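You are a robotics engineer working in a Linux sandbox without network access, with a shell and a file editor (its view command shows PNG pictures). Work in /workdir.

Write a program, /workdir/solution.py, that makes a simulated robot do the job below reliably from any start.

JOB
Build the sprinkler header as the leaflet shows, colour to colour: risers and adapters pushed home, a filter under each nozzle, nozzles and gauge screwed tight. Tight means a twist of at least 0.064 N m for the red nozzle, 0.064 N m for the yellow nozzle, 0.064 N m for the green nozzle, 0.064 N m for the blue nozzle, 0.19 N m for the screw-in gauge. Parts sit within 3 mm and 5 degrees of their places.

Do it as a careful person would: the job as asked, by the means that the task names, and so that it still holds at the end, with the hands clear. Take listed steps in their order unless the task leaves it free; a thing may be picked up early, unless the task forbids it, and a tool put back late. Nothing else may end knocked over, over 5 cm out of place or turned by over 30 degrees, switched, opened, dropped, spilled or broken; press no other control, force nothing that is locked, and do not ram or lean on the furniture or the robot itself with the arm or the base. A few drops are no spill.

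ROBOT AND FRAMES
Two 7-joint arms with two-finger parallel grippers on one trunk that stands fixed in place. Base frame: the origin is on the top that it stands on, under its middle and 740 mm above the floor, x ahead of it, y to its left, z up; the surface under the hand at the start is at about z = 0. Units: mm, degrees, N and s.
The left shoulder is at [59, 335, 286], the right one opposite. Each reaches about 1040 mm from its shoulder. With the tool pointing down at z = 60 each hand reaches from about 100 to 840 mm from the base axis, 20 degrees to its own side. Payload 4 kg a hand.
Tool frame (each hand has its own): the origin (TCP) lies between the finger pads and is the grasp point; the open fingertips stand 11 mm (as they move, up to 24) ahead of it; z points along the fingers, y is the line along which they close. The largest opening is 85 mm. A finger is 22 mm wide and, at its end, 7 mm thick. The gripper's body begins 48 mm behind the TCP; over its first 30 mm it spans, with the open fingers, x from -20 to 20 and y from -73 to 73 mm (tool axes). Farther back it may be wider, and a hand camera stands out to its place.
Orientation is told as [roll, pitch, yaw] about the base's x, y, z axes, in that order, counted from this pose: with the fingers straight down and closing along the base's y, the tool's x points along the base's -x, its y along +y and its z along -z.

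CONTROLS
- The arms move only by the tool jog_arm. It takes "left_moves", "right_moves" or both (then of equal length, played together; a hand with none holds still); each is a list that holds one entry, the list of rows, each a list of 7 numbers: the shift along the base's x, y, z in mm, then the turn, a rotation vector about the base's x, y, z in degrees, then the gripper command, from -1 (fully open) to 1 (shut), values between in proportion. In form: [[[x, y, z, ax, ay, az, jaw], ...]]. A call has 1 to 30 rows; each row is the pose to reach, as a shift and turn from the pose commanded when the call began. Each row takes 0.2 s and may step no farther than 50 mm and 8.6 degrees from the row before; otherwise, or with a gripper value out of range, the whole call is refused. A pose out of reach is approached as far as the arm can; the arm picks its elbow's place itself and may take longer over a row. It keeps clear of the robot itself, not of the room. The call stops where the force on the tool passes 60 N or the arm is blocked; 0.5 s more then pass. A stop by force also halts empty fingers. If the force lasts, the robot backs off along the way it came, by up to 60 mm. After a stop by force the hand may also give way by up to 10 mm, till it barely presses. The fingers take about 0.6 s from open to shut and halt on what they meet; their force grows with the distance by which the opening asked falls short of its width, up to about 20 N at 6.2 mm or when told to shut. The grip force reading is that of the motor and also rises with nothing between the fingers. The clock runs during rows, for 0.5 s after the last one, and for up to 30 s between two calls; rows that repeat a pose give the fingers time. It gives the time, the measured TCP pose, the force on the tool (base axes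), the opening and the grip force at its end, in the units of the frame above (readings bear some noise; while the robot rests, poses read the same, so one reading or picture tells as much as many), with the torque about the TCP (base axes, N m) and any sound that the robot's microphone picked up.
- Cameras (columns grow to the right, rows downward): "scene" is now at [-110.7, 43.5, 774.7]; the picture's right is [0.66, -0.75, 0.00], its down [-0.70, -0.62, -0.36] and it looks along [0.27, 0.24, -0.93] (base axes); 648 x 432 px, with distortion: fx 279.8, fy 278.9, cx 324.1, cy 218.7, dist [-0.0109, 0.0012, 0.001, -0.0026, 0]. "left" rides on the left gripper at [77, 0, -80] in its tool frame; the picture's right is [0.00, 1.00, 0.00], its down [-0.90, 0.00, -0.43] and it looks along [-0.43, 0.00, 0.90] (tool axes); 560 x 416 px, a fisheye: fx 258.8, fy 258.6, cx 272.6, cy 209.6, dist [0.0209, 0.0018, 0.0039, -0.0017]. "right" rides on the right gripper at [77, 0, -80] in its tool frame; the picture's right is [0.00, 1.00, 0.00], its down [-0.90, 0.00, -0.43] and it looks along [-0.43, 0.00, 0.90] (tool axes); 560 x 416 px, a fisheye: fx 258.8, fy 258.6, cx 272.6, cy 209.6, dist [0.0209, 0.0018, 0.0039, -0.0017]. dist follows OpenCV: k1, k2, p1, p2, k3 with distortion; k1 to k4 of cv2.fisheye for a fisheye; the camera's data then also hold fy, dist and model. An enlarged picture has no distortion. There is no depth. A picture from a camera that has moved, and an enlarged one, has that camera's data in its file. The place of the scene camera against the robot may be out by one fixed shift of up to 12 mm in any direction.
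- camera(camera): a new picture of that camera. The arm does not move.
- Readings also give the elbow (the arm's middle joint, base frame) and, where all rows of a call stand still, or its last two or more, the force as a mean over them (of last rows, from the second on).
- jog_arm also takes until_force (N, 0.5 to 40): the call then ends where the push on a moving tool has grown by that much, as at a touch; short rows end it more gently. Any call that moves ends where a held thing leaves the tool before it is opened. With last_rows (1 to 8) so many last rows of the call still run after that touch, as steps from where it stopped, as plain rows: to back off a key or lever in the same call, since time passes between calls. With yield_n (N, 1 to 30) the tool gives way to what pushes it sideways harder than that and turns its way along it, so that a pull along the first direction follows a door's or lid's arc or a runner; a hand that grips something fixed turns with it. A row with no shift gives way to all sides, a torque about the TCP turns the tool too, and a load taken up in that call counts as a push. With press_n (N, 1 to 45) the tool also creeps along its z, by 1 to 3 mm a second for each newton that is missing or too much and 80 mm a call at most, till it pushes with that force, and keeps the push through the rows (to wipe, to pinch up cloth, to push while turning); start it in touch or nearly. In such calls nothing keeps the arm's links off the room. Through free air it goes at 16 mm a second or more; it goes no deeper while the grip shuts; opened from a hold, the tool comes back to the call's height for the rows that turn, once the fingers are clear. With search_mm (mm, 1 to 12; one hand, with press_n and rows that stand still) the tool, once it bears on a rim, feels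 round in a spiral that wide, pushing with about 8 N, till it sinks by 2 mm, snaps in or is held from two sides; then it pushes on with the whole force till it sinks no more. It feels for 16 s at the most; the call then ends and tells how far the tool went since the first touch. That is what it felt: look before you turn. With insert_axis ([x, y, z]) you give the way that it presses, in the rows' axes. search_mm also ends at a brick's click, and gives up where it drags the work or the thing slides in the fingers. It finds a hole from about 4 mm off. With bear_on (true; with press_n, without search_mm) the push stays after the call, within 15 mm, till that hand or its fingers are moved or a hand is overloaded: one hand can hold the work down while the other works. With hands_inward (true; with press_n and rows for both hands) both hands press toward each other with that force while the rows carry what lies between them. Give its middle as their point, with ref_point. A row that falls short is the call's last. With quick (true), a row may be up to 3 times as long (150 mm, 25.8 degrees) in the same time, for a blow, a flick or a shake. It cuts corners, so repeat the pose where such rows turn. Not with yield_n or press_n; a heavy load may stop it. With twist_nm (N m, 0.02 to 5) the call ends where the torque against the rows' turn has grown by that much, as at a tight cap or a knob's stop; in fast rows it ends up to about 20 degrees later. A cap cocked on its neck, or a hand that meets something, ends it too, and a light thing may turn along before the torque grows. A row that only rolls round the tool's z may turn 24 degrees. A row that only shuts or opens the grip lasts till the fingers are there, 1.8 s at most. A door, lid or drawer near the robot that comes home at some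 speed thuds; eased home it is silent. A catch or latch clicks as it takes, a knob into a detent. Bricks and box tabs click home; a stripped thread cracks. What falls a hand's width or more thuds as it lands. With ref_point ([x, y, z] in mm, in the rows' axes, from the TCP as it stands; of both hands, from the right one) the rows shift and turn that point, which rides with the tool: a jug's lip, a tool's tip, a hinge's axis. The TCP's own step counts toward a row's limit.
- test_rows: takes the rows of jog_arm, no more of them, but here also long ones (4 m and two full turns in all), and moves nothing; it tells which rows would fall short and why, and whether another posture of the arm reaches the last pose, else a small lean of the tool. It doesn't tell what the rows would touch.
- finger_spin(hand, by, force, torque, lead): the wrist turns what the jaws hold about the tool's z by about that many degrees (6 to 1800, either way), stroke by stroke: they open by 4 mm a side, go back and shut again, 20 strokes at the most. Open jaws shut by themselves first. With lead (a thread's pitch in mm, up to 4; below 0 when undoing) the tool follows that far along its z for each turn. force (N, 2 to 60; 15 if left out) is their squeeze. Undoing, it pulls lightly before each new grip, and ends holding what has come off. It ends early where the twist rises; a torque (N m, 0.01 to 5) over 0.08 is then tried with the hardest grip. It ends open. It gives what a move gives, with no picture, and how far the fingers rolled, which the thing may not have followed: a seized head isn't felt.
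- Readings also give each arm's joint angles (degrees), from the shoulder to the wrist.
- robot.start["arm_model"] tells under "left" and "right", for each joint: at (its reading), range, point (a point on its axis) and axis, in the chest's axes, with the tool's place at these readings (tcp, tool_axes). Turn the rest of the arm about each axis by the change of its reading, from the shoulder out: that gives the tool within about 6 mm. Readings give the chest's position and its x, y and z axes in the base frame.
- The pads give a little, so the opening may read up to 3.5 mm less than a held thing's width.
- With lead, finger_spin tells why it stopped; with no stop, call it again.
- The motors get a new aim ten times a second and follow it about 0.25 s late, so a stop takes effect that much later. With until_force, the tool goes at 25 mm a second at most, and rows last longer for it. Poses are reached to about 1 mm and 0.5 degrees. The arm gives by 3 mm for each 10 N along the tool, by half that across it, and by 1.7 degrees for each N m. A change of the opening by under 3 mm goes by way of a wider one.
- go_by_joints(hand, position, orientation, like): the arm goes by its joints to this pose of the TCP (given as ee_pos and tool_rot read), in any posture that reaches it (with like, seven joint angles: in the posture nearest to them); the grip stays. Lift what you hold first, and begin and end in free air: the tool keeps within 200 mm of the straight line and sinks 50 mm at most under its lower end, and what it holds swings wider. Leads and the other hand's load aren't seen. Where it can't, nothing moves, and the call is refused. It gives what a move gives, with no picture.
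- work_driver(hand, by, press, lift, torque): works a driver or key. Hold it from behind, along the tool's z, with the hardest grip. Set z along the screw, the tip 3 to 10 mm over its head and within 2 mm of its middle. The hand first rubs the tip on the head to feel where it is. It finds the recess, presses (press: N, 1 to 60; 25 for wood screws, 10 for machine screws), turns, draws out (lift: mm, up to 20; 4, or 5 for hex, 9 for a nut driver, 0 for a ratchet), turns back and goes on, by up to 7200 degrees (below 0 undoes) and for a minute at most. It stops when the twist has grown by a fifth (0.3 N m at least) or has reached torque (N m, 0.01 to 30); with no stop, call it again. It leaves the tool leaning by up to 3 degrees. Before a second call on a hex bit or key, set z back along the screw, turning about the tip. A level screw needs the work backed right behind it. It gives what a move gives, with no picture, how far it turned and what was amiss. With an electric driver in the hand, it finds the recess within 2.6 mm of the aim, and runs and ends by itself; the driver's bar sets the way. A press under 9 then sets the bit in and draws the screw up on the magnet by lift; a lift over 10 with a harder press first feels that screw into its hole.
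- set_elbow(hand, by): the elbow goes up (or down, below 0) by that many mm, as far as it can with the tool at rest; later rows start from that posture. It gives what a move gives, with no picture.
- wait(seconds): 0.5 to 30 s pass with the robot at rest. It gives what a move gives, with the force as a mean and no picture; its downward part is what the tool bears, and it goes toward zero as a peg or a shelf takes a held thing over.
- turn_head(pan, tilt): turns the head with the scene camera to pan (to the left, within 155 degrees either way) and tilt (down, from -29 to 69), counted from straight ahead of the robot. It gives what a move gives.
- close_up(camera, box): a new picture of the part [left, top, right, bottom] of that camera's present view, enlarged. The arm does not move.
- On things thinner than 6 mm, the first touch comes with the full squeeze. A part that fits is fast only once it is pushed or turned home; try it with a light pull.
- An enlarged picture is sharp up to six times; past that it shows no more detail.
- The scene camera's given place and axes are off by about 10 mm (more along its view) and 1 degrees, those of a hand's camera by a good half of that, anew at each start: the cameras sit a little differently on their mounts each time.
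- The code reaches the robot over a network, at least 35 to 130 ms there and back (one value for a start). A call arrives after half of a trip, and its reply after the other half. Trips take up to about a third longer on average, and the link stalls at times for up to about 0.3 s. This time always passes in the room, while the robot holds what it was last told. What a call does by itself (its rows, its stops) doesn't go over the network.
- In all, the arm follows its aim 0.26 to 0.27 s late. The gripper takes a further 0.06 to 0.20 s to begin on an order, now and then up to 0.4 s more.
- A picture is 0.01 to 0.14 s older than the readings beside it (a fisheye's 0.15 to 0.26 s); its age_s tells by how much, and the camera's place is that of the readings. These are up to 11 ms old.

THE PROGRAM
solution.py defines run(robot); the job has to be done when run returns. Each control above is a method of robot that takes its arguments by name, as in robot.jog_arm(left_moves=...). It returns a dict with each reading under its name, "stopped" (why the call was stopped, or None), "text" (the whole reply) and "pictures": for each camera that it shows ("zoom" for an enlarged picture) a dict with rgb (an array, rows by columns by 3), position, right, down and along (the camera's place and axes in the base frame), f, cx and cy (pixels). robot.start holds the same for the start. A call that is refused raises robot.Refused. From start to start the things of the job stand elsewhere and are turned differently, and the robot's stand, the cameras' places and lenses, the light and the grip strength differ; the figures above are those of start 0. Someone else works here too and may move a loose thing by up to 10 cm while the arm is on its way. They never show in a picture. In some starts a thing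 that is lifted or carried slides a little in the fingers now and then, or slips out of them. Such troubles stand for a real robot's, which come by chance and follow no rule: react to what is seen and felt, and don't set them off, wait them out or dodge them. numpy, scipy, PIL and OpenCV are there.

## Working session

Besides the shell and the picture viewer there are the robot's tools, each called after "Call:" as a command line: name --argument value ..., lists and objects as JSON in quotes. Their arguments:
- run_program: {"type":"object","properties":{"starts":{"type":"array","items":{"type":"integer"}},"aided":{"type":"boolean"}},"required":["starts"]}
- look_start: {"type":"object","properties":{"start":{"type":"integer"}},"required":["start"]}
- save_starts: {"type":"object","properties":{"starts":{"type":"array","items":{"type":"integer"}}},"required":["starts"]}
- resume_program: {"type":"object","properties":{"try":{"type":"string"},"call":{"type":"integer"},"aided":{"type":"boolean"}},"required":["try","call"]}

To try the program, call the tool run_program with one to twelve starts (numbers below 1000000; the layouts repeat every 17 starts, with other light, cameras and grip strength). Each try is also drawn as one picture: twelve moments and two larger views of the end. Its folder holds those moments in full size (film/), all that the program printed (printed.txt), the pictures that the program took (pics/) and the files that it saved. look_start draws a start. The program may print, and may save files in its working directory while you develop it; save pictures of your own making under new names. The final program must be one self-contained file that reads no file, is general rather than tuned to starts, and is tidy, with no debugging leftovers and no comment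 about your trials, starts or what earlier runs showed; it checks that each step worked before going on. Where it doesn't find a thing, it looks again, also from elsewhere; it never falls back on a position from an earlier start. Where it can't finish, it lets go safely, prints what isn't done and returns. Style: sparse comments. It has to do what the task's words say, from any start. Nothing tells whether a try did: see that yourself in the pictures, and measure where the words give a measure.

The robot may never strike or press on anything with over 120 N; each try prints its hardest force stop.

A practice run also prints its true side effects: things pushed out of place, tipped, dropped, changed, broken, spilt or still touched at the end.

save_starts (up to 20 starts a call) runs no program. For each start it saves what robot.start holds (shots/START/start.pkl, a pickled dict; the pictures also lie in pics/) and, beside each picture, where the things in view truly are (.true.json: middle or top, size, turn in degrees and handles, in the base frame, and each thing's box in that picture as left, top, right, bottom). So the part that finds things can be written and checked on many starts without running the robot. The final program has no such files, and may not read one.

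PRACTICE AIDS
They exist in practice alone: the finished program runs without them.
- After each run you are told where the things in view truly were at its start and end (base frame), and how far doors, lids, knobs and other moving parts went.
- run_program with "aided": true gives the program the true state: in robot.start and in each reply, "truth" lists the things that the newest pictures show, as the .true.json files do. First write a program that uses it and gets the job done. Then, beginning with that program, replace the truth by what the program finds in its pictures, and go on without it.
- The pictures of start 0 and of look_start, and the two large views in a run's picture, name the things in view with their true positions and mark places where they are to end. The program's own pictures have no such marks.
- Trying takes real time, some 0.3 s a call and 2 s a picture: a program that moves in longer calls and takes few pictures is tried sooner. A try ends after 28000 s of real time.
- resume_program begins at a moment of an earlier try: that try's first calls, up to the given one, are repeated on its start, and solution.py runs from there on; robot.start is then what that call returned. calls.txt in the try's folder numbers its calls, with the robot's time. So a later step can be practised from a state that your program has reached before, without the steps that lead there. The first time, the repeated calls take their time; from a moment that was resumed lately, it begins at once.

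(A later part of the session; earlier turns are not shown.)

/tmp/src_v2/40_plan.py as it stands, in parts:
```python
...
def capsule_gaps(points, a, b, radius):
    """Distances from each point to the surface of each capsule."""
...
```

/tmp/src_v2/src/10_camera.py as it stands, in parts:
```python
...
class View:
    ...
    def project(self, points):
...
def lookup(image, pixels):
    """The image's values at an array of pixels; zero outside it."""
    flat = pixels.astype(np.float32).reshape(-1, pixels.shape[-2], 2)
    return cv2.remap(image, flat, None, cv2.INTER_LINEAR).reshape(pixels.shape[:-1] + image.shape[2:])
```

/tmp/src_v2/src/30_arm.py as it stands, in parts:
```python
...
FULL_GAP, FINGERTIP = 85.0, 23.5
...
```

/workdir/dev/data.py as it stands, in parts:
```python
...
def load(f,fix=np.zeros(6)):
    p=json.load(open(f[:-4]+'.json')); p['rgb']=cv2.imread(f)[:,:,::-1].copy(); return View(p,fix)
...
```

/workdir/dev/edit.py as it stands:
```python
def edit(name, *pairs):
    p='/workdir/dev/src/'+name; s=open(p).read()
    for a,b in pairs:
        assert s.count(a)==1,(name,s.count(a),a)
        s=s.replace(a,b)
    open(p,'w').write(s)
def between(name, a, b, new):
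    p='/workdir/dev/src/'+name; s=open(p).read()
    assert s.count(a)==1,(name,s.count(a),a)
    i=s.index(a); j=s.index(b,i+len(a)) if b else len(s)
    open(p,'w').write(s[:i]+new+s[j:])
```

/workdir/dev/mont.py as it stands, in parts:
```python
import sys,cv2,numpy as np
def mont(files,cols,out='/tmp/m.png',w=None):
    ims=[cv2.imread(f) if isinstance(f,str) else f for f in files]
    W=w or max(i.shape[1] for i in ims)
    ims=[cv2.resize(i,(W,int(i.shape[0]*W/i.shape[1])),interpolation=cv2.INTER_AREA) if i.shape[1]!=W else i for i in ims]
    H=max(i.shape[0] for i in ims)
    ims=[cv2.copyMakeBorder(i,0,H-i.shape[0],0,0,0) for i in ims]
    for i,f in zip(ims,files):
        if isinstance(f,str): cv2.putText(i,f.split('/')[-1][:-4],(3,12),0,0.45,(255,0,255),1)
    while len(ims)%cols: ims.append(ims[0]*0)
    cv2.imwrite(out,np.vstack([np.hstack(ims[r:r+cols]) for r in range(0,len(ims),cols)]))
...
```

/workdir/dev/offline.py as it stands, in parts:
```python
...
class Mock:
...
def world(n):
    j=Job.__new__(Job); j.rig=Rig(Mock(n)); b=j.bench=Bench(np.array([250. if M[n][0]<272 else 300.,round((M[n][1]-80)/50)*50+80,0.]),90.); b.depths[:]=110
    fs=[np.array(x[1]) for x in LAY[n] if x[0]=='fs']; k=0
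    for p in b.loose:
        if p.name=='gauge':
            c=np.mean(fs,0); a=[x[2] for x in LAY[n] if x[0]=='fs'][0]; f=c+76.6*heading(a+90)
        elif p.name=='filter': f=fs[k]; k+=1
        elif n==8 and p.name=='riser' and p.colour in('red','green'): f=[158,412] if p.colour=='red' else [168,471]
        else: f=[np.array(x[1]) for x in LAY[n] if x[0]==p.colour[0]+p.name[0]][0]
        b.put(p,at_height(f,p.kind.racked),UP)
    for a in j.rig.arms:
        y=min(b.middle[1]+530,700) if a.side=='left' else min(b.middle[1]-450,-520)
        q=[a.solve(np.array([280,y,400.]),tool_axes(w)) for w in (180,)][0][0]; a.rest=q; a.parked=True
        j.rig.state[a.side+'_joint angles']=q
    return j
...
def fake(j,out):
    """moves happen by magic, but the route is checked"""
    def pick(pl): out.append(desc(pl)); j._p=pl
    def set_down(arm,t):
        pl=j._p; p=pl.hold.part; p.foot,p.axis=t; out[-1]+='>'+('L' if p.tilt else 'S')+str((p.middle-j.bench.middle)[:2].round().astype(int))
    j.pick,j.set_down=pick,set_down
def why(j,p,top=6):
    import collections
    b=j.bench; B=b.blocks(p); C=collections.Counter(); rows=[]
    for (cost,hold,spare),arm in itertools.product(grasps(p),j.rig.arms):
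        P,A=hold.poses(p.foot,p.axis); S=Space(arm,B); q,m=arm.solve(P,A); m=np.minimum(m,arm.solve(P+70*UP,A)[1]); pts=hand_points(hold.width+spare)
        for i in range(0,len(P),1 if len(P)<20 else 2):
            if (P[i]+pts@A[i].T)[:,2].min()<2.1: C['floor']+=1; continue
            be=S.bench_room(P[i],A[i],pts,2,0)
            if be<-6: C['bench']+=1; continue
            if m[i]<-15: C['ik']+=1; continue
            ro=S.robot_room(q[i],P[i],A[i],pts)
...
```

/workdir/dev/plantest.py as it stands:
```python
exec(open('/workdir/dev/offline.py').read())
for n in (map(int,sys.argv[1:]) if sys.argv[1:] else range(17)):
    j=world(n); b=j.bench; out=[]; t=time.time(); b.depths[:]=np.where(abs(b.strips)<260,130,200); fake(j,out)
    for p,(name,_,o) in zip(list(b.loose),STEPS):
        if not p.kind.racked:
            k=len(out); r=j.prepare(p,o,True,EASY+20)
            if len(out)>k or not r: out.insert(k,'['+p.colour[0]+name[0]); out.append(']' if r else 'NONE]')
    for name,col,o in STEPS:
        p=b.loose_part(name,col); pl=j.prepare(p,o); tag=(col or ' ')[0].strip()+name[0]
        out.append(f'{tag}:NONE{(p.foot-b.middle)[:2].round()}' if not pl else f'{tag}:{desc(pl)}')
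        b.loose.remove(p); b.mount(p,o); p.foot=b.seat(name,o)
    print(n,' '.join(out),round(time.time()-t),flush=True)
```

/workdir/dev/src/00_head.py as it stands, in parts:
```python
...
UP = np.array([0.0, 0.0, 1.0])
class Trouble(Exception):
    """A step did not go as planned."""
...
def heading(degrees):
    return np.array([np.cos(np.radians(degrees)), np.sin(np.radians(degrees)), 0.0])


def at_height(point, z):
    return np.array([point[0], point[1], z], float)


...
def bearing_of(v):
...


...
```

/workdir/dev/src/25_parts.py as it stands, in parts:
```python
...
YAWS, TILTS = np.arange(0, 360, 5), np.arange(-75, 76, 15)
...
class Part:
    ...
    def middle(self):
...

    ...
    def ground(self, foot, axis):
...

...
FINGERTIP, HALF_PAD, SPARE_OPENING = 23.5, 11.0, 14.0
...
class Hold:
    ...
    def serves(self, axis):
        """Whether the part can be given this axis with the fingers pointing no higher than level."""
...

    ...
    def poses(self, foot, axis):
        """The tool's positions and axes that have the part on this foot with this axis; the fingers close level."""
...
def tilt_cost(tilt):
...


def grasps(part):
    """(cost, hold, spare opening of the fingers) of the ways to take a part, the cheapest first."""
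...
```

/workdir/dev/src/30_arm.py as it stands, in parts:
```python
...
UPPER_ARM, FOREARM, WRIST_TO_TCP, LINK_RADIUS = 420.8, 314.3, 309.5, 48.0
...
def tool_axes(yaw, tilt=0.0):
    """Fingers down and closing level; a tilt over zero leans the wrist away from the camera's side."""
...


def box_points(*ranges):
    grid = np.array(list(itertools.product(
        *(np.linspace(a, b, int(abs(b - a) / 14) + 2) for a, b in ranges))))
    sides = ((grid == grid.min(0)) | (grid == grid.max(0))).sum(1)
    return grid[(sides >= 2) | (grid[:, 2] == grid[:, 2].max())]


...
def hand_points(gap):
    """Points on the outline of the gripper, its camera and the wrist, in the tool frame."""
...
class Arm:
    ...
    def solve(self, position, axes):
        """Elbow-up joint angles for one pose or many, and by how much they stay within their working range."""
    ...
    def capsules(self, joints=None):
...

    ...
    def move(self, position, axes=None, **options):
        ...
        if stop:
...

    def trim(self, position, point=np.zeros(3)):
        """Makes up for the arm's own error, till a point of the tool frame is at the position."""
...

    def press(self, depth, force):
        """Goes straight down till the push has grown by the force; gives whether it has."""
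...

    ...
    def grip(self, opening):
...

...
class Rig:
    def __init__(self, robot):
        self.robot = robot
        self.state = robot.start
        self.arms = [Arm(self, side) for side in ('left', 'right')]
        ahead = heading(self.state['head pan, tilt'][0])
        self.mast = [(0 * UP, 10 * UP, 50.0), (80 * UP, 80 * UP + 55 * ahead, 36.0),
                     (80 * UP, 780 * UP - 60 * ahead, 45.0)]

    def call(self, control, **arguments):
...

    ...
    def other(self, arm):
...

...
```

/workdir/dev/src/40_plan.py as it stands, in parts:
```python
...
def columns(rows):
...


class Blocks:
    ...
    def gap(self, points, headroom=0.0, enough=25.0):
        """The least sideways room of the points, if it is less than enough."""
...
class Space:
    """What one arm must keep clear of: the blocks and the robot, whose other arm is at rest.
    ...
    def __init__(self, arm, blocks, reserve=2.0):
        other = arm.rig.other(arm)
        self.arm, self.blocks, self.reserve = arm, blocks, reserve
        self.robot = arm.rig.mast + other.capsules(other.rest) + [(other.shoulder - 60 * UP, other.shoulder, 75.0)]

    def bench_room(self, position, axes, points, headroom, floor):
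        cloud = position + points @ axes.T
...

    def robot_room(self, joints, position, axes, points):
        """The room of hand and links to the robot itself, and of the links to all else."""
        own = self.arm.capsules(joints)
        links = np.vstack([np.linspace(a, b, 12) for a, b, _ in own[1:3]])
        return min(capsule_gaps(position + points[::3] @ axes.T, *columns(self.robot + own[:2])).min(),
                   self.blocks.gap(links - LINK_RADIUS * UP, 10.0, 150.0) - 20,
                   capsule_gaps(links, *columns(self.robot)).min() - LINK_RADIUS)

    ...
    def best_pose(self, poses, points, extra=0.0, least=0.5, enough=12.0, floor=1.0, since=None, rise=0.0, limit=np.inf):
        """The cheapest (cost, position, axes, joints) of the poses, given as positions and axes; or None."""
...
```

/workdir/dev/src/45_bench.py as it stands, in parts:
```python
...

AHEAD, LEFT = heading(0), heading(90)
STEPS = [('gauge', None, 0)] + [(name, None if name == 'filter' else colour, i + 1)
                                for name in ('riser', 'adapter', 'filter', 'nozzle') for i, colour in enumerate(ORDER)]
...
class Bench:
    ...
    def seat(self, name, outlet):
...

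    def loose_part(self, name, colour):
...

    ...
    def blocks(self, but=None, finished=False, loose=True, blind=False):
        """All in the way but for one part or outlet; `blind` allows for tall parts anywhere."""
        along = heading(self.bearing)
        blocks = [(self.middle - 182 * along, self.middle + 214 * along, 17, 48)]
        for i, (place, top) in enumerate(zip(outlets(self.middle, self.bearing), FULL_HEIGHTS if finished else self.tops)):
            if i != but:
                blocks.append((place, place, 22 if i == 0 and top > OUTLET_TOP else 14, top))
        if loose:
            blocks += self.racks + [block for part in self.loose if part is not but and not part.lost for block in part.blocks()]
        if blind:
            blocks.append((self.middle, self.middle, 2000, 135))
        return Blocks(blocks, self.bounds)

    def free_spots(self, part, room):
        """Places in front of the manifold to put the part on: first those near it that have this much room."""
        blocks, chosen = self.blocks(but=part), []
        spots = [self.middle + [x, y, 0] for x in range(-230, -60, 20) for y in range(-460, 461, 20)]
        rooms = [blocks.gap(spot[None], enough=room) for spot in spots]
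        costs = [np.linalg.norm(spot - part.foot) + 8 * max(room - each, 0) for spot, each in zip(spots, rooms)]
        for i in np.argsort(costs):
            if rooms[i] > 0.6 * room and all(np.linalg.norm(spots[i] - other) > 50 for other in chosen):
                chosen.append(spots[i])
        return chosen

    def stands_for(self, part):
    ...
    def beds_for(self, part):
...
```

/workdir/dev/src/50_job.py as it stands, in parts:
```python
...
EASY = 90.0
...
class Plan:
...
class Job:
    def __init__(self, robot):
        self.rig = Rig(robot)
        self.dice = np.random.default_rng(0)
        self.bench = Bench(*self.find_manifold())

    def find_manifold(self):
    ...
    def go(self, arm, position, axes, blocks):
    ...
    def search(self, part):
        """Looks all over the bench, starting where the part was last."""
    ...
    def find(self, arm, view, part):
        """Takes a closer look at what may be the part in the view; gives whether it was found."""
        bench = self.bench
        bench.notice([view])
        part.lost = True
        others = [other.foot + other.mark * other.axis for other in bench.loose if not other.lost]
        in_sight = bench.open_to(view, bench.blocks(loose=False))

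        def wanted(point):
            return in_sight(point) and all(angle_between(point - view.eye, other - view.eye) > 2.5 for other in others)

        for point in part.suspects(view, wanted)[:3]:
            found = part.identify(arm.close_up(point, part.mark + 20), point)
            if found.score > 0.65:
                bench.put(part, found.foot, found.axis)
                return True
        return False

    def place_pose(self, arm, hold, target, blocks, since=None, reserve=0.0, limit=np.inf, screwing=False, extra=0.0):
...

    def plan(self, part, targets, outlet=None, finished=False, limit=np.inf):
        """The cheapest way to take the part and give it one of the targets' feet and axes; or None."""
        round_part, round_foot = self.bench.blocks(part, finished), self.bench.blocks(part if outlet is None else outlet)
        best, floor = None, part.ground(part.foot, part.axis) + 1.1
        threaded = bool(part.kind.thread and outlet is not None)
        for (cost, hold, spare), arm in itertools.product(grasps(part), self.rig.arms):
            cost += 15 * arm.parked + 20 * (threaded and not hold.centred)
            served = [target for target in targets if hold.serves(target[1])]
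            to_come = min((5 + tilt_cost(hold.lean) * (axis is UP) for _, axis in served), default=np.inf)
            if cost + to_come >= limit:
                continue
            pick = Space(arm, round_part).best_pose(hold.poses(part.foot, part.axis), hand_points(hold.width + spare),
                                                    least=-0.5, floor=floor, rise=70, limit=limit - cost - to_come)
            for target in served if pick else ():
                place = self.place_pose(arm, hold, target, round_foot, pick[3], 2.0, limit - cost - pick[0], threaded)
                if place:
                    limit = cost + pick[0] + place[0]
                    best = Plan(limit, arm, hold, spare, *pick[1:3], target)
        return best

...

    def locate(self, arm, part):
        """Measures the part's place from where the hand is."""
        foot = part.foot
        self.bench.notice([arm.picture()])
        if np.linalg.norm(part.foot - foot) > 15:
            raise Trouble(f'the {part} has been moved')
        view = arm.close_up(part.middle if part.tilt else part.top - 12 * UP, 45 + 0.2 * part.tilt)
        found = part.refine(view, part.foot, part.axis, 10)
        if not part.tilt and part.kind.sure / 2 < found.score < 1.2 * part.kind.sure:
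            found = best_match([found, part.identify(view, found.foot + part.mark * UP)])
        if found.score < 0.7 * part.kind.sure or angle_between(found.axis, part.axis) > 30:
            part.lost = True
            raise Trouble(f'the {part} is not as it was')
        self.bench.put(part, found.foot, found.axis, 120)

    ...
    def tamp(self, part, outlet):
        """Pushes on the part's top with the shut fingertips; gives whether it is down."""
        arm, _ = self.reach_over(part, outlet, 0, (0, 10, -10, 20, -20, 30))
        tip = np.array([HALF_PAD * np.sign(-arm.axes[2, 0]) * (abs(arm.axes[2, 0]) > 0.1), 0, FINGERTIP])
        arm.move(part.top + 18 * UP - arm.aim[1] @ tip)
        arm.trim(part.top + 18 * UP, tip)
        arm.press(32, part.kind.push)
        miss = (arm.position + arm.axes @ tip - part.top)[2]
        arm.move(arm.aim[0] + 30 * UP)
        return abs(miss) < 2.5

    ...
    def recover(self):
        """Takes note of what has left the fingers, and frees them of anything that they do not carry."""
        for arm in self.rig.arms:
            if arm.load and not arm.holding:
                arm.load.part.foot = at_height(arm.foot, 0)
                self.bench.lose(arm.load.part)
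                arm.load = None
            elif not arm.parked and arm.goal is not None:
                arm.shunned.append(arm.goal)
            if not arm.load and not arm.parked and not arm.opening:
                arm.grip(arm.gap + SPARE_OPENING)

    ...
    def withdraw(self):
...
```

```bash
cd /workdir; cat > /tmp/t13.py <<'E'
exec(open('/workdir/dev/offline.py').read())
j=world(13); b=j.bench; b.depths[:]=np.where(abs(b.strips)<260,130,200)
p=b.loose_part('nozzle','red'); print(b.middle,p.foot, j.rig.state['head pan, tilt'])
B=b.blocks(p)
for (cost,hold,spare),arm in itertools.product(grasps(p),j.rig.arms):
    P,A=hold.poses(p.foot,p.axis); S=Space(arm,B); q,m=arm.solve(P,A); q2,m2=arm.solve(P+70*UP,A); pts=hand_points(hold.width+spare)
    for i in range(len(P)):
        if min(m[i],m2[i])<2 or spare<10: continue
        ro=S.robot_room(q[i],P[i],A[i],pts)
        if ro>8 and S.bench_room(P[i],A[i],pts,2,2.1)>1: print(arm.side,round(hold.lean),YAWS[i],round(ro),[round(S.robot_room(arm.solve(P[i]+h*UP,A[i])[0],P[i]+h*UP,A[i],pts)) for h in (25,50,70,120,200,300)])
E
OMP_NUM_THREADS=1 timeout 500 python3 /tmp/t13.py
```

```text
[250. 130.   0.] [50. 63.  0.] [16.3, 64.4]
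right -20 250 9 [5, -2, -5, 21, 26, 32]
right -20 255 11 [8, 0, -3, 19, 24, 29]
right -20 260 9 [10, 2, -1, 17, 19, 23]
right -30 235 9 [5, -7, -8, 27, 33, 39]
right -30 240 11 [7, -6, -7, 26, 30, 36]
right -30 245 11 [8, -5, -6, 24, 28, 34]
right -20 235 8 [4, -2, -3, 28, 39, 45]
right -20 240 10 [6, 0, -2, 29, 36, 42]
right -20 245 13 [9, 2, 0, 30, 34, 40]
right -20 250 15 [11, 4, 1, 27, 32, 35]
right -20 255 17 [14, 5, 3, 24, 26, 29]
right -20 260 15 [16, 7, 5, 18, 19, 23]
right -20 265 11 [10, 9, 7, 11, 13, 16]
right 45 35 10 [-2, -14, -8, 21, 31, 39]
right 45 40 13 [-1, -12, -8, 22, 32, 41]
right 45 45 15 [1, -10, -8, 24, 34, 42]
right 45 50 17 [2, -9, -7, 25, 36, 44]
right 45 45 10 [-3, -16, -11, 20, 28, 37]
right 45 50 12 [-2, -14, -11, 21, 30, 39]
right 60 15 10 [-5, -16, -14, 16, 27, 34]
right 60 20 13 [-4, -16, -13, 17, 28, 36]
right 60 25 15 [-4, -15, -12, 18, 29, 37]
right 60 30 16 [-3, -14, -10, 18, 31, 39]
right 60 20 8 [-7, -17, -16, 16, 22, 30]
right 60 25 9 [-6, -18, -16, 16, 23, 31]
right 60 30 11 [-5, -17, -15, 16, 25, 33]
right 60 35 12 [-5, -17, -13, 17, 26, 34]
right 60 40 14 [-4, -15, -11, 18, 28, 36]
right 60 45 15 [-3, -14, -9, 19, 30, 38]
right 60 50 17 [-2, -14, -8, 20, 32, 40]
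right 60 55 19 [0, -13, -8, 21, 34, 39]
```

```bash
cd /workdir; cat dev/edit.py; (OMP_NUM_THREADS=1 timeout 500 python3 dev/lytest.py 1 14 > /tmp/ly1.txt 2>&1 &) ; OMP_NUM_THREADS=1 timeout 500 python3 dev/lytest.py 2 12; cat /tmp/ly1.txt
```

```text
def edit(name, *pairs):
    p='/workdir/dev/src/'+name; s=open(p).read()
    for a,b in pairs:
        assert s.count(a)==1,(name,s.count(a),a)
        s=s.replace(a,b)
    open(p,'w').write(s)
def between(name, a, b, new):
    p='/workdir/dev/src/'+name; s=open(p).read()
    assert s.count(a)==1,(name,s.count(a),a)
    i=s.index(a); j=s.index(b,i+len(a)) if b else len(s)
    open(p,'w').write(s[:i]+new+s[j:])
0 L14 blue riser 87.5 [-144.   32.] abs[ 106. -188.] b-98 room 3 r-103(115)>L[-130 -380] r+43(121)>S[ -70 -460] r 51s
1 L16 green riser 87.5 [-60. 168.] abs[190. 548.] b-90 room 2 l-103(88)>L[-70 460] l+43(111)>S[-110  460] l 41s
2 L0 filter 85.5 [-155. -172.] abs[145.  58.] b-112 room 64 rE>L[-150 -100] r+56(132)>S[-230 -120] r-4(74) 27s
3 L16 filter 85.5 [-113. -155.] abs[137. 225.] b5 room 46 lE(133)>L[-190 -180] l+56(132)>S[-110  460] l 41s
4 L0 red adapter 90 [ 49. 100.] abs[349. 330.] b75 room 13 lE(119)>L[-230  460] l+60(123)>S[-70 460] l 57s
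5 L16 filter 85.5 [-157. -240.] abs[ 93. 140.] b-119 room 41  NONE 30s
6 L16 green nozzle 90 [ -36. -213.] abs[214. 167.] b139 room 18  NONE 25s
7 L8 green adapter 90 [-50.  41.] abs[200. 121.] b104 room 14 rE(124)>L[-150 -280] l-45(126)>S[ -90 -280] l 75s
8 L8 red riser 87.5 [81. 70.] abs[331. 150.] b130 room 15 l-88>L[-110 -220] r+58(120)>S[-190  100] r 51s
9 L6 filter 85.5 [ -37. -209.] abs[ 213. -129.] b-111 room 4 l+71>L[-230 -240] l-41(125)>S[-170  100] r 36s
10 L5 green nozzle 90 [-134. -204.] abs[166. 126.] b-14 room 84 r+60(129)>S[-190 -160] r 1s
11 L14 filter 85.5 [  94. -139.] abs[ 344. -359.] b97 room 27  NONE 15s
0 L8 blue adapter 180 [-93. 140.] abs[157. 220.] b152 room 58  NONE 87s
1 L4 yellow nozzle 90 [-47.  -8.] abs[253. 322.] b-166 room 6  NONE 28s
2 L13 red adapter 90 [-42.  78.] abs[208. 208.] b101 room 7 rE(127)>L[-130 -280] l+60(129)>S[-190 -300] l-10 67s
3 L8 blue adapter 180 [ -96. -138.] abs[154. -58.] b100 room 12  NONE 80s
4 L2 yellow riser 87.5 [102. 116.] abs[352. 196.] b-80 room 8  NONE 31s
5 L6 filter 180 [ -85. -136.] abs[165. -56.] b94 room 46  NONE 26s
6 L5 yellow nozzle 90 [-55.  -4.] abs[245. 326.] b-65 room 21  NONE 28s
7 L1 filter 85.5 [  49. -107.] abs[299. -27.] b170 room 10  NONE 16s
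8 L10 blue riser 87.5 [-52.  51.] abs[198. 181.] b-96 room 12  NONE 33s
9 L1 filter 85.5 [ -25. -429.] abs[ 225. -349.] b-167 room 5 l-86(106)>L[-110 -260] l-41(126)>S[-170 -220] l 32s
```

```bash
cd /workdir; (OMP_NUM_THREADS=1 timeout 500 python3 dev/lytest.py 1 14 0 1 3 4 5 6 7 8 > /tmp/ly1.txt 2>&1 &) ; OMP_NUM_THREADS=1 timeout 500 python3 dev/lytest.py 2 12 5 6 11; sleep 20; cat /tmp/ly1.txt
```

```text
5 L16 filter 85.5 [-157. -240.] abs[ 93. 140.] b-119 room 41
{'ik': 256, 'floor': 2112, 'bench': 100} 636 ok 255
    r -101 25 14.0 tilt 15 bench 18.7 ik 47 robot 27 [ 83  50   0  87  -7  57 -18]
    r -101 25 7.0 tilt 15 bench 22.0 ik 47 robot 27 [ 83  50   0  87  -7  57 -18]
    r -86 25 14.0 tilt 0 bench 19.7 ik 24 robot 19 [ 87  43   0 103   0  34 -26]
    r -86 25 7.0 tilt 0 bench 23.0 ik 24 robot 19 [ 87  43   0 103   0  34 -26]
    r E 15 7.0 tilt 45 bench 8.1 ik 10 robot 19 [ 58  52   0 110 -70  49 156]
    r E 15 14.0 tilt 45 bench 7.8 ik 10 robot 19 [ 58  52   0 110 -70  49 156]
6 L16 green nozzle 90 [ -36. -213.] abs[214. 167.] b139 room 18
{'floor': 2200, 'bench': 660, 'ik': 42} 530 ok 176
    r E 13 14.0 tilt 15 bench 12.2 ik 10 robot 67 [ 77  42   0 105  20  20 134]
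    r E 13 7.0 tilt 15 bench 10.8 ik 10 robot 67 [ 77  42   0 105  20  20 134]
    r E 13 14.0 tilt 0 bench 22.1 ik 10 robot 81 [ 73  47   0  93   0  41 156]
    r E 13 14.0 tilt 0 bench 22.1 ik 10 robot 82 [ 73  46   0  93   0  41 156]
    r E 13 14.0 tilt 0 bench 22.1 ik 10 robot 81 [ 73  47   0  93   0  41 156]
    r E 13 14.0 tilt 0 bench 22.1 ik 10 robot 81 [ 73  47   0  93   0  41 156]
11 L14 filter 85.5 [  94. -139.] abs[ 344. -359.] b97 room 27
{'ik': 74, 'floor': 2112, 'bench': 868} 50 ok 0
    l 71 25 7.0 tilt 15 bench 1.4 ik 5 robot 113 [  66   64    0   53   -6   49 -160]
    r 71 25 7.0 tilt 15 bench 1.4 ik 7 robot 125 [ 13  33   0 138  56  18  30]
    l -71 25 7.0 tilt 15 bench 1.4 ik 34 robot 113 [66 64  0 53 -6 49 20]
    r -71 25 7.0 tilt 15 bench 1.4 ik 7 robot 125 [  13   33    0  138   56   18 -150]
    l 56 25 7.0 tilt 30 bench 1.2 ik 11 robot 113 [  63   58    0   76  -28   21 -137]
    r 56 25 7.0 tilt 30 bench 1.2 ik 10 robot 125 [ 28  40   0 135  62  32   9]
```

```bash
cd /workdir; pkill -f lytest; OMP_NUM_THREADS=1 timeout 500 python3 dev/lytest.py 1 14 0 1 3 4 5 6 7 8 10 11 12 13| cut -c1-130
```

```text
0 L8 blue adapter 180 [-93. 140.] abs[157. 220.] b152 room 58
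{'ik': 4106, 'bench': 5136, 'floor': 5760} 7174 ok 1374
    r 180 4 7.0 tilt 0 bench 25.0 ik 40 robot 33 [ 80  49   0  81   0  50 -80]
    r 180 8 7.0 tilt 0 bench 25.0 ik 39 robot 33 [ 80  50   0  81   0  49 -80]
    r 180 13 7.0 tilt 0 bench 25.0 ik 39 robot 33 [ 80  50   0  81   0  49 -80]
    r 180 18 7.0 tilt 0 bench 25.0 ik 38 robot 33 [ 80  50   0  81   0  48 -80]
    r -180 4 7.0 tilt 0 bench 25.0 ik 40 robot 33 [ 80  49   0  81   0  50 -80]
    r -180 8 7.0 tilt 0 bench 25.0 ik 39 robot 33 [ 80  50   0  81   0  49 -80]
1 L4 yellow nozzle 90 [-47.  -8.] abs[253. 322.] b-166 room 6
{'bench': 1164, 'floor': 2200, 'ik': 34} 34 ok 0
    r 75 4 14.0 tilt 15 bench -0.8 ik 39 robot 4 [ 79  62   0  58  17  55 105]
    r 75 4 7.0 tilt 15 bench -0.8 ik 39 robot 4 [ 79  62   0  58  17  55 105]
    r 75 10 14.0 tilt 15 bench 5.5 ik 40 robot -1 [ 80  62   0  59  17  55 105]
    r 75 10 7.0 tilt 15 bench 5.5 ik 40 robot -1 [ 80  62   0  59  17  55 105]
    l E 13 14.0 tilt 15 bench -5.4 ik -9 robot 52 [ -26   33    0  154 -104   15   27]
    l E 13 7.0 tilt 15 bench -5.7 ik -9 robot 52 [ -26   33    0  154 -104   15   27]
3 L8 blue adapter 180 [ -96. -138.] abs[154. -58.] b100 room 12
{'bench': 7124, 'ik': 1176, 'floor': 5760} 8116 ok 980
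    l 180 4 14.0 tilt 0 bench 20.0 ik 20 robot 28 [ 76  35   0 115   0  30  84]
    l -180 4 14.0 tilt 0 bench 20.0 ik 20 robot 28 [ 76  35   0 115   0  30  84]
    l -180 4 14.0 tilt 0 bench 24.0 ik 20 robot 34 [ 76  35   0 115   0  30  94]
    l -180 4 7.0 tilt 0 bench 22.0 ik 20 robot 35 [ 76  35   0 115   0  30  94]
    l 180 4 14.0 tilt 0 bench 24.0 ik 20 robot 34 [ 76  35   0 115   0  30  94]
    l 180 4 7.0 tilt 0 bench 22.0 ik 20 robot 35 [ 76  35   0 115   0  30  94]
4 L2 yellow riser 87.5 [102. 116.] abs[352. 196.] b-80 room 8
{'bench': 190, 'floor': 344, 'ik': 13} 29 ok 0
    l -118 5 7.0 tilt 30 bench 0.7 ik 4 robot 116 [-13  39   0 141 -86  30   0]
    l -118 5 14.0 tilt 30 bench 0.2 ik 4 robot 116 [-13  39   0 141 -86  30   0]
    l -103 5 7.0 tilt 15 bench -0.7 ik 5 robot 126 [  3  33   0 139 -73  15 -30]
    r -103 5 7.0 tilt 15 bench -0.7 ik 15 robot 115 [67 72  0 35  8 86 31]
    l 103 5 7.0 tilt 15 bench -0.8 ik 5 robot 126 [  3  33   0 139 -73  15 149]
    r 103 5 7.0 tilt 15 bench -0.8 ik 15 robot 115 [  67   71    0   36    8   86 -149]
5 L6 filter 180 [ -85. -136.] abs[165. -56.] b94 room 46
{'bench': 856, 'ik': 214, 'floor': 864} 1234 ok 306
    l 180 25 14.0 tilt 0 bench 17.9 ik 17 robot 26 [ 75  38   0 115   0  27  55]
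    l 180 25 7.0 tilt 0 bench 17.9 ik 17 robot 26 [ 75  38   0 115   0  27  55]
    l 180 25 14.0 tilt 0 bench 19.9 ik 17 robot 25 [ 75  38   0 115   0  27  65]
    l 180 25 7.0 tilt 0 bench 19.9 ik 17 robot 26 [ 75  38   0 115   0  27  65]
    l -180 25 14.0 tilt 0 bench 16.7 ik 17 robot 31 [ 75  38   0 115   0  27  95]
    l -180 25 14.0 tilt 0 bench 19.9 ik 17 robot 25 [ 75  38   0 115   0  27  65]
6 L5 yellow nozzle 90 [-55.  -4.] abs[245. 326.] b-65 room 21
{'bench': 812, 'floor': 2200, 'ik': 210} 210 ok 0
    l -135 4 14.0 tilt 45 bench -0.5 ik -3 robot 50 [-68  53   0 147 -68  34  27]
    l -135 4 7.0 tilt 45 bench 0.2 ik -3 robot 50 [-68  53   0 147 -68  34  27]
    r E 13 14.0 tilt 15 bench 1.6 ik 41 robot 5 [ 79  61   0  61  16  51 117]
    r E 13 14.0 tilt 15 bench 1.6 ik 41 robot 5 [ 79  61   0  61  16  51 117]
    r E 13 7.0 tilt 15 bench 1.6 ik 41 robot 5 [ 79  61   0  61  16  51 117]
    r E 13 7.0 tilt 15 bench 1.6 ik 41 robot 5 [ 79  61   0  61  16  51 117]
7 L1 filter 85.5 [  49. -107.] abs[299. -27.] b170 room 10
{'bench': 976, 'floor': 2112} 16 ok 0
    l -101 25 14.0 tilt 15 bench 0.4 ik 38 robot 90 [ 50  45   0  99 -13  48 -30]
    r -101 25 14.0 tilt 15 bench 0.4 ik 29 robot 90 [ 43  41   0 111 -19  39 -37]
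    l -101 25 7.0 tilt 15 bench 0.4 ik 38 robot 90 [ 50  45   0  99 -13  48 -30]
    r -101 25 7.0 tilt 15 bench 0.4 ik 29 robot 90 [ 43  41   0 111 -19  39 -37]
    l E 15 7.0 tilt 0 bench -4.2 ik 21 robot 130 [  57   40    0  109    0   31 -137]
    r E 15 7.0 tilt 0 bench -4.2 ik 14 robot 130 [ 51  36   0 119   0  24  29]
8 L10 blue riser 87.5 [-52.  51.] abs[198. 181.] b-96 room 12
{'bench': 240, 'floor': 344, 'ik': 2} 6 ok 0
    r -88 5 7.0 tilt 0 bench -5.1 ik 41 robot 37 [76 54  0 75  0 51  8]
    r -103 94 7.0 tilt 15 bench -5.6 ik 43 robot 55 [76 54  0 77  2 64  7]
    r -103 94 14.0 tilt 15 bench -5.8 ik 43 robot 55 [76 54  0 77  2 64  7]
    r 88 5 7.0 tilt 0 bench -5.3 ik -6 robot 56 [  76   54    0   75    0   51 -172]
    l -103 94 14.0 tilt 15 bench -5.8 ik -12 robot 50 [  35   34    0  157 -143   22   25]
    l -103 94 7.0 tilt 15 bench -5.6 ik -12 robot 50 [  35   34    0  157 -143   22   25]
10 L5 green adapter 180 [-248.   85.] abs[ 52. 415.] b95 room 87
{'ik': 9404, 'bench': 312, 'floor': 5760} 6700 ok 268
    l 135 13 14.0 tilt 45 bench 25.0 ik 13 robot 24 [-91  49   0 132   1  45   0]
    l 135 13 7.0 tilt 45 bench 25.0 ik 13 robot 23 [-91  49   0 132   1  45   0]
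    l 135 13 14.0 tilt 45 bench 25.0 ik 13 robot 28 [-99  49   0 132  -1  45   0]
    l 135 13 7.0 tilt 45 bench 25.0 ik 13 robot 25 [-99  49   0 132  -1  45   0]
    l 135 13 14.0 tilt 45 bench 25.0 ik 13 robot 24 [-91  49   0 132   1  45   0]
    l 135 13 7.0 tilt 45 bench 25.0 ik 13 robot 23 [-91  49   0 132   1  45   0]
11 L2 blue riser 87.5 [  -1. -216.] abs[ 249. -136.] b21 room 1
{'bench': 148, 'floor': 344, 'ik': 28} 72 ok 22
    l 73 5 7.0 tilt 15 bench 6.0 ik 32 robot 129 [ 65  47   0  94 -23  42 -68]
    r 73 5 7.0 tilt 15 bench 6.0 ik 10 robot 129 [ 43  34   0 135 -13  26 -10]
    l -88 5 7.0 tilt 0 bench 5.9 ik 30 robot 62 [74 46  0 94  0 40 85]
    l 88 5 7.0 tilt 0 bench 5.9 ik 30 robot 101 [ 74  46   0  94   0  40 -95]
    l -73 5 7.0 tilt 15 bench 5.8 ik 32 robot 96 [ 65  47   0  94 -23  42 112]
    l 103 5 7.0 tilt 15 bench 5.6 ik 36 robot 38 [  83   48    0   91   20   46 -119]
12 L1 filter 85.5 [  14. -249.] abs[ 264. -169.] b-165 room 30
{'floor': 2112, 'ik': 30, 'bench': 468} 494 ok 184
    l E 15 14.0 tilt 0 bench 25.0 ik 34 robot 121 [68 49  0 88  0 44  7]
    l E 15 14.0 tilt 0 bench 25.0 ik 34 robot 121 [68 48  0 88  0 44  7]
    l E 15 14.0 tilt 15 bench 25.0 ik 37 robot 115 [69 58  0 67  2 70  6]
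    l E 15 14.0 tilt 0 bench 25.0 ik 33 robot 122 [68 48  0 89  0 43  8]
    l E 15 14.0 tilt 15 bench 25.0 ik 37 robot 115 [69 58  0 67  2 70  6]
    l E 15 14.0 tilt 0 bench 25.0 ik 33 robot 122 [68 48  0 89  0 43  8]
13 L15 green riser 87.5 [ 32. 255.] abs[282. 135.] b-12 room 7
{'floor': 340, 'bench': 172} 48 ok 28
    r -73 82 14.0 tilt 15 bench 24.1 ik 40 robot 65 [ 53  51   0  83 -17  53 126]
    r -73 82 7.0 tilt 15 bench 24.1 ik 40 robot 65 [ 53  51   0  83 -17  53 126]
    r -73 76 7.0 tilt 15 bench 23.7 ik 40 robot 70 [ 53  51   0  84 -17  53 126]
    r -73 76 14.0 tilt 15 bench 22.5 ik 40 robot 70 [ 53  51   0  84 -17  53 126]
    r -88 82 7.0 tilt 0 bench 20.6 ik 32 robot 130 [ 61  48   0  90   0  42 107]
    r -88 82 14.0 tilt 0 bench 19.6 ik 32 robot 130 [ 61  48   0  90   0  42 107]
```

```bash
cd /workdir; ls shots/3 shots/3/pics; python3 - <<'E'
import json,glob,pickle
M=pickle.load(open('/workdir/dev/manifolds.pkl','rb'))
names={}
for n in range(17):
    for f in glob.glob(f'shots/{n}/pics/*.true.json'):
        T=json.load(open(f)); T=T['things'] if isinstance(T,dict) else T
        for x in T:
            nm=x['name']
            if any(w in nm for w in ('riser','adapter','nozzle','filter','gauge')): continue
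            c=x.get('centre') or x.get('middle') or x.get('top')
            names.setdefault(nm,set()).add((n,round(c[0]-M[n][0]),round(c[1]-M[n][1]),round(c[2]),str(x.get('size'))))
for k,v in names.items(): print(k,sorted(v)[:4])
E
```

```text
shots/3:
pics
start.pkl

shots/3/pics:
000_left.json
000_left.png
000_left.true.json
000_right.json
000_right.png
000_right.true.json
000_scene.json
000_scene.png
000_scene.true.json
header leaflet [(8, 301, 23, 141, '[560.0, 203.0, 283.0]')]
```

View /workdir/shots/3/pics/000_scene.png

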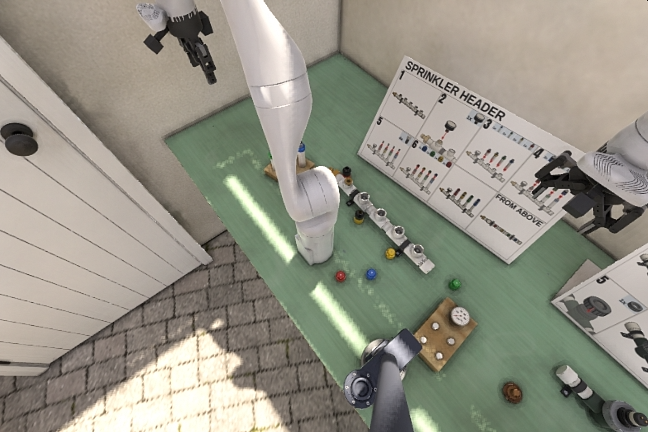

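```bash
cd /workdir; cat > /tmp/top.py <<'E'
exec(open('/workdir/dev/offline.py').read())
ims=[]
for n in (0,1,3,4,6,7,9,11,14,15):
    v=load(f'/workdir/shots/{n}/pics/000_scene.png'); m=np.array([250. if M[n][0]<272 else 300.,round((M[n][1]-80)/50)*50+80,0.])
    X,Y=np.meshgrid(np.arange(250,-350,-2.),np.arange(-250,-950,-2.),indexing='ij')
    im=lookup(v.rgb,v.project(m+np.dstack([X,Y,0*X+10]))).copy()
    for y in (-460,-560,-660): cv2.line(im,((-250-y)//2,0),((-250-y)//2,300),(255,0,255),1)
    cv2.putText(im,str(n),(5,20),0,.7,(255,255,0),2); ims.append(im[:,:,::-1])
cv2.imwrite('/tmp/m.png',np.vstack([np.hstack(ims[:4]),np.hstack(ims[4:8]),np.hstack(ims[8:]+[ims[0]*0]*2)]))
E
OMP_NUM_THREADS=1 python3 /tmp/top.py
```

```text
(no output)
```

View /tmp/m.png

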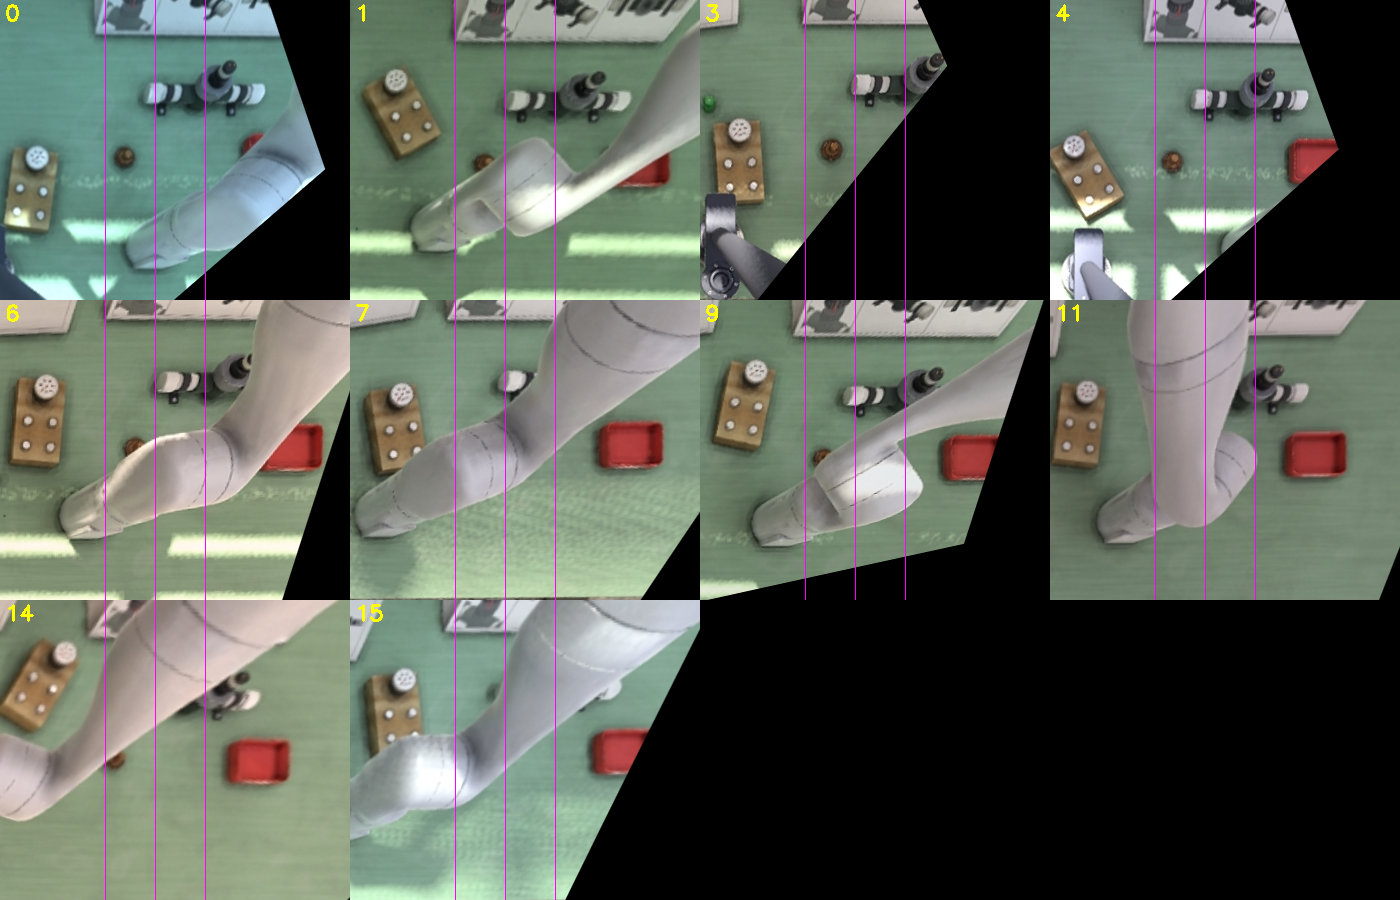

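```bash
cd /workdir; cat > /tmp/e1.py <<'E'
exec(open('/workdir/dev/edit.py').read())
edit('30_arm.py',
("""        ahead = heading(self.state['head pan, tilt'][0])
        self.mast = [(0 * UP, 10 * UP, 50.0), (80 * UP, 80 * UP + 55 * ahead, 36.0),
                     (80 * UP, 780 * UP - 60 * ahead, 45.0)]
""","""        self.pan, self.tilt = self.state['head pan, tilt']

    @property
    def mast(self):
        ahead = heading(self.pan)
        return [(0 * UP, 10 * UP, 50.0), (80 * UP, 80 * UP + 55 * ahead, 36.0), (80 * UP, 780 * UP - 60 * ahead, 45.0)]

    def turn_head(self, pan):
        self.pan = float(pan)
        self.call('turn_head', pan=self.pan, tilt=60)
"""),
("self.pan, self.tilt = self.state['head pan, tilt']","self.pan = self.state['head pan, tilt'][0]"))
edit('40_plan.py',
("""        self.robot = arm.rig.mast + other.capsules(other.rest) + [(other.shoulder - 60 * UP, other.shoulder, 75.0)]
""","""        self.robot = arm.rig.mast + other.capsules(other.rest)
        self.shoulder = (other.shoulder - 60 * UP, other.shoulder, 75.0)
"""),
("*columns(self.robot + own[:2])).min(),","*columns([*self.robot, self.shoulder, *own[:2]])).min(),"))
edit('45_bench.py',
("""        blocks = [(self.middle - 182 * along, self.middle + 214 * along, 17, 48)]
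""","""        neighbours = self.middle + [-20, -585, 0], self.middle + [-20, -900, 0], 115, 130
        blocks = [(self.middle - 182 * along, self.middle + 214 * along, 17, 48), neighbours]
"""),
("for y in range(-460, 461, 20)]","for y in range(-420, 461, 20)]"),
("AHEAD, LEFT = heading(0), heading(90)\n",""))
between('50_job.py',"    def plan(self, part, targets","    def locate(",'''    def plan(self, part, targets, outlet=None, finished=False, limit=np.inf, onward=None):
        """The cheapest way to take the part and give it one of the targets' feet and axes; or None.

        Earlier targets are preferred, and only those count from which there is a way `onward`.
        """
        @lru_cache(maxsize=None)
        def leads_on(i):
            before, (part.foot, part.axis) = (part.foot, part.axis), targets[i]
            found = not onward or onward()
            part.foot, part.axis = before
            return found

        round_part, round_foot = self.bench.blocks(part, finished), self.bench.blocks(part if outlet is None else outlet)
        best, floor = None, part.ground(part.foot, part.axis) + 1.1
        threaded, dead_ends = bool(part.kind.thread and outlet is not None), set()
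        for (cost, hold, spare), arm in itertools.product(grasps(part), self.rig.arms):
            cost += 15 * arm.parked + 20 * (threaded and not hold.centred)
            to_come = 5 + tilt_cost(hold.lean) * (targets[0][1] is UP)
            if cost + to_come >= limit or not hold.serves(targets[0][1]):
                continue
            pick = Space(arm, round_part, self.reserve).best_pose(
                hold.poses(part.foot, part.axis), hand_points(hold.width + spare),
                least=-0.5, floor=floor, rise=70, limit=limit - cost - to_come)
            for i, target in enumerate(targets if pick else ()):
                spent = cost + pick[0] + 30 * i / len(targets)
                place = spent + to_come < limit and i not in dead_ends and self.place_pose(
                    arm, hold, target, round_foot, pick[3], self.reserve, limit - spent, threaded)
                if place and not leads_on(i):
                    dead_ends.add(i)
                elif place:
                    limit = spent + place[0]
                    best = Plan(limit, arm, hold, spare, *pick[1:3], target)
        return best

    def prepare(self, part, outlet, finished=False, limit=np.inf):
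        """Stands the part up, or aside, till there is a plan for fitting it; gives that plan or None."""
        bench = self.bench

        def fitting(limit=EASY):
            return self.plan(part, [(bench.seat(part.name, outlet), UP)], outlet, finished, limit)

        def raising():
            return self.plan(part, [(at_height(part.middle, 0), UP)], limit=EASY + 60)

        for _ in range(6):
            if part.lost:
                self.search(part)
            self.swing_mast(part)
            plan = not part.tilt and fitting(limit)
            if plan:
                return plan
            plan = self.plan(part, bench.stands_for(part), onward=fitting)
            if part.tilt and (not plan or plan.cost > 2 * EASY):
                plan = self.plan(part, bench.beds_for(part), limit=plan.cost - 60 if plan else np.inf, onward=raising) or plan
            if plan:
                self.pick(plan)
                self.set_down(plan.arm, plan.target)
            elif not (part.tilt and self.nudge(part)):
                return None

    def swing_mast(self, part):
        """The bracket at the mast's foot turns with the head; it is swung away from a part beside it."""
        bearing = bearing_of(part.middle)
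        if np.hypot(*part.middle[:2]) < 170 and abs(bearing - self.rig.pan) < 80:
            self.withdraw()
            self.rig.turn_head(bearing - np.copysign(100, bearing))

    def nudge(self, part):
        """Rolls or drags a fallen part towards more room, under the shut fingertips; gives whether it could try."""
        blocks, options = self.bench.blocks(part), []
        low, high, radius, _ = max(part.shape.bands, key=lambda band: band[2])
        line = np.linspace(part.foot, part.top, 6) * [1, 1, 0]
        posts = [(at_height(arm.shoulder, 0), arm.shoulder, LINK_RADIUS) for arm in self.rig.arms] + self.rig.mast[:1]
        for quarter, tilt, arm in itertools.product(range(4), (0, 15, 30, 45), self.rig.arms):
            bearing, rolls = bearing_of(part.axis) + 90 * quarter, quarter % 2
            way, length = heading(bearing), (1.7 * radius + 16 * (not tilt)) if rolls else 40
            room = np.mean([min(blocks.gap(moved, enough=90), capsule_gaps(moved, *columns(posts)).min())
                            for moved in (line + step * way for step in (5, 15, 30))])
            touch = part.foot + part.axis * (low + high) / 2 + radius * (UP - 0.4 * rolls * bool(tilt) * way)
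            for leaning in (tilt, -tilt):
                axes = tool_axes(bearing + np.array([0, 180]) if rolls else YAWS[::3], leaning)
                tips = [fingertip(each) if tilt else FINGERTIP * UP + 8 * rolls * way @ each for each in axes]
                positions = touch - np.einsum('nij,nj->ni', axes, tips)
                pose = Space(arm, blocks, 0.0).best_pose((positions, axes), hand_points(0), 0.3 * tilt, rise=70)
                if pose and blocks.gap(pose[1] + length * way + hand_points(0) @ pose[2].T, 2) > 0.5:
                    options.append((pose[0] - 10 * room, arm, *pose[1:3], length * way))
        if not options:
            return False
        _, arm, position, axes, drag = min(options, key=lambda option: option[0])
        arm.grip(0)
        self.go(arm, at_height(position, 100), axes, self.bench.blocks())
        part.lost = True
        arm.move(position + 8 * UP, step=10, until_force=5)
        arm.trim(position + 8 * UP)
        if arm.press(12, 1.5):
            arm.jog([np.r_[drag, 0, 0, 0] * min(p, 1) for p in np.arange(0, 1.3, 0.07)], press_n=3, insert_axis=[0, 0, -1])
        arm.move(at_height(arm.aim[0], 100), step=10)
        return True

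''')
edit('50_job.py',
("        self.dice = np.random.default_rng(0)\n","        self.dice = np.random.default_rng(0)\n        self.reserve = 2.0\n"),
("""        tip = np.array([HALF_PAD * np.sign(-arm.axes[2, 0]) * (abs(arm.axes[2, 0]) > 0.1), 0, FINGERTIP])
""","        tip = fingertip(arm.axes)\n"),
("""                    part.lost = True
                    raise Trouble(f'the {part} cannot be reached')
                self.pick(plan)""","""                    part.lost, self.reserve = True, 0.0
                    raise Trouble(f'the {part} cannot be reached')
                self.pick(plan)"""),
("""        for arm in self.rig.arms:
            arm.shunned = []
""","""        self.reserve = 2.0
        for arm in self.rig.arms:
            arm.shunned = []
"""))
edit('30_arm.py',
("def box_points(",'''def fingertip(axes):
    """The lowest point of the shut fingers, in the tool frame."""
    return np.array([HALF_PAD * np.sign(-axes[2, 0]) * (abs(axes[2, 0]) > 0.1), 0, FINGERTIP])


def box_points('''))
E
python3 /tmp/e1.py && python3 - <<'E'
s=open('/workdir/dev/offline.py').read()
s=s.replace("j=Job.__new__(Job);","j=Job.__new__(Job); j.reserve=2.;")
s=s.replace("    j.pick,j.set_down=pick,set_down","""    j.pick,j.set_down=pick,set_down
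    def th(pan): j.rig.pan=pan; out.append(f'pan{pan:.0f}')
    j.rig.turn_head=th; j.go=lambda *a: None; j.search=lambda p: setattr(p,'lost',False); nudge=j.nudge
    def nd(p):
        for a in j.rig.arms:
            a.aim=(np.zeros(3),np.eye(3)); a.grip=a.move=a.trim=lambda *x,**k: None; a.press=lambda *x: True
            def jog(rows,a=a,**k):
                d=rows[-1][:3]; along=(d@p.axis)*at_height(p.axis,0); p.foot=p.foot+along+(d-along)/2; out.append(f'N{a.side[0]}{d[:2].round()}')
            a.jog=jog
        return nudge(p)
    j.nudge=nd""")
open('/workdir/dev/offline.py','w').write(s)
E
(OMP_NUM_THREADS=1 timeout 560 python3 dev/lytest.py 1 14 > /tmp/ly1.txt 2>&1 &) ; OMP_NUM_THREADS=1 timeout 560 python3 dev/plantest.py 13 14 15 16 5 8; cat /tmp/ly1.txt
```

```text
13 [ra r>S[-110  -60] pan-73 ] [rn r-20(95)>S[-150    0] ] [yn r>S[-70 -20] ] [gn pan82 ] g:r rr:r+10(79) yr:l gr:l br:l pan-73 ra:r ya:l-10(91) ga:l-30(97) ba:r f:l f:l f:l f:l rn:r yn:r pan82 gn:l-10(101) bn:r 33
14 [ra l(80)>S[-90 200] pan93 ] [ya l-4(111)>S[-130   80] ] [rn r-45(190)>S[-150 -340] ] [gn r-4(76)>S[ -70 -380] ] g:r pan-47 rr:l yr:r gr:l-10 pan-68 br:r pan93 ra:l ya:l ga:l-10 ba:r f:r f:r f:r f:r rn:r-10(87) yn:l-20(99) gn:r bn:r-20(104) 56
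15 [ga pan-58 ] [ba pan64 ] [bn l-10(79)>S[-90 -80] ] g:r rr:r yr:l gr:l-10 br:l ra:l ya:l-4(81) pan-58 ga:r pan64 ba:l f:r-20(90) f:r-10(78) f:r-4 f:r rn:l-20(102) yn:l gn:l bn:l 16
16 [ya l-20(88)>S[-210  100] ] [rn l-4(87)>S[-70 460] ] [yn NONE] [bn r>S[-130 -200] ] g:l rr:l yr:l-4 gr:l br:l ra:l-10 ya:l-20(75) ga:l-10 ba:l-20(72) pan-74 f:l f:l f:l f:l rn:l yn:NONE[-45. -30.] gn:r-10(101) bn:r 56
5 [ra l-10(88)>S[-90 180] ] [ya r(79)>S[-110 -220] ] [rn r>S[-130 -300] ] [yn r-10(91)>S[ -90 -100] ] [bn l>S[ -70 -360] ] g:l rr:l yr:l gr:l br:l ra:l-4 ya:l-4 ga:l-30(93) ba:r+10(89) f:l f:l f:l f:l rn:l yn:r+10(86) gn:r bn:r 25
8 [ra pan-54 ] [ya r>S[-70  40] ] [gn pan34 ] [bn l>S[-110 -200] ] g:r rr:l-30(144) yr:l-4 gr:l-10 br:l-10 pan-54 ra:r ya:r ga:r ba:r+10(91) f:l f:l f:l f:l rn:l-10(94) yn:r pan34 gn:l-20(96) bn:l 18
```

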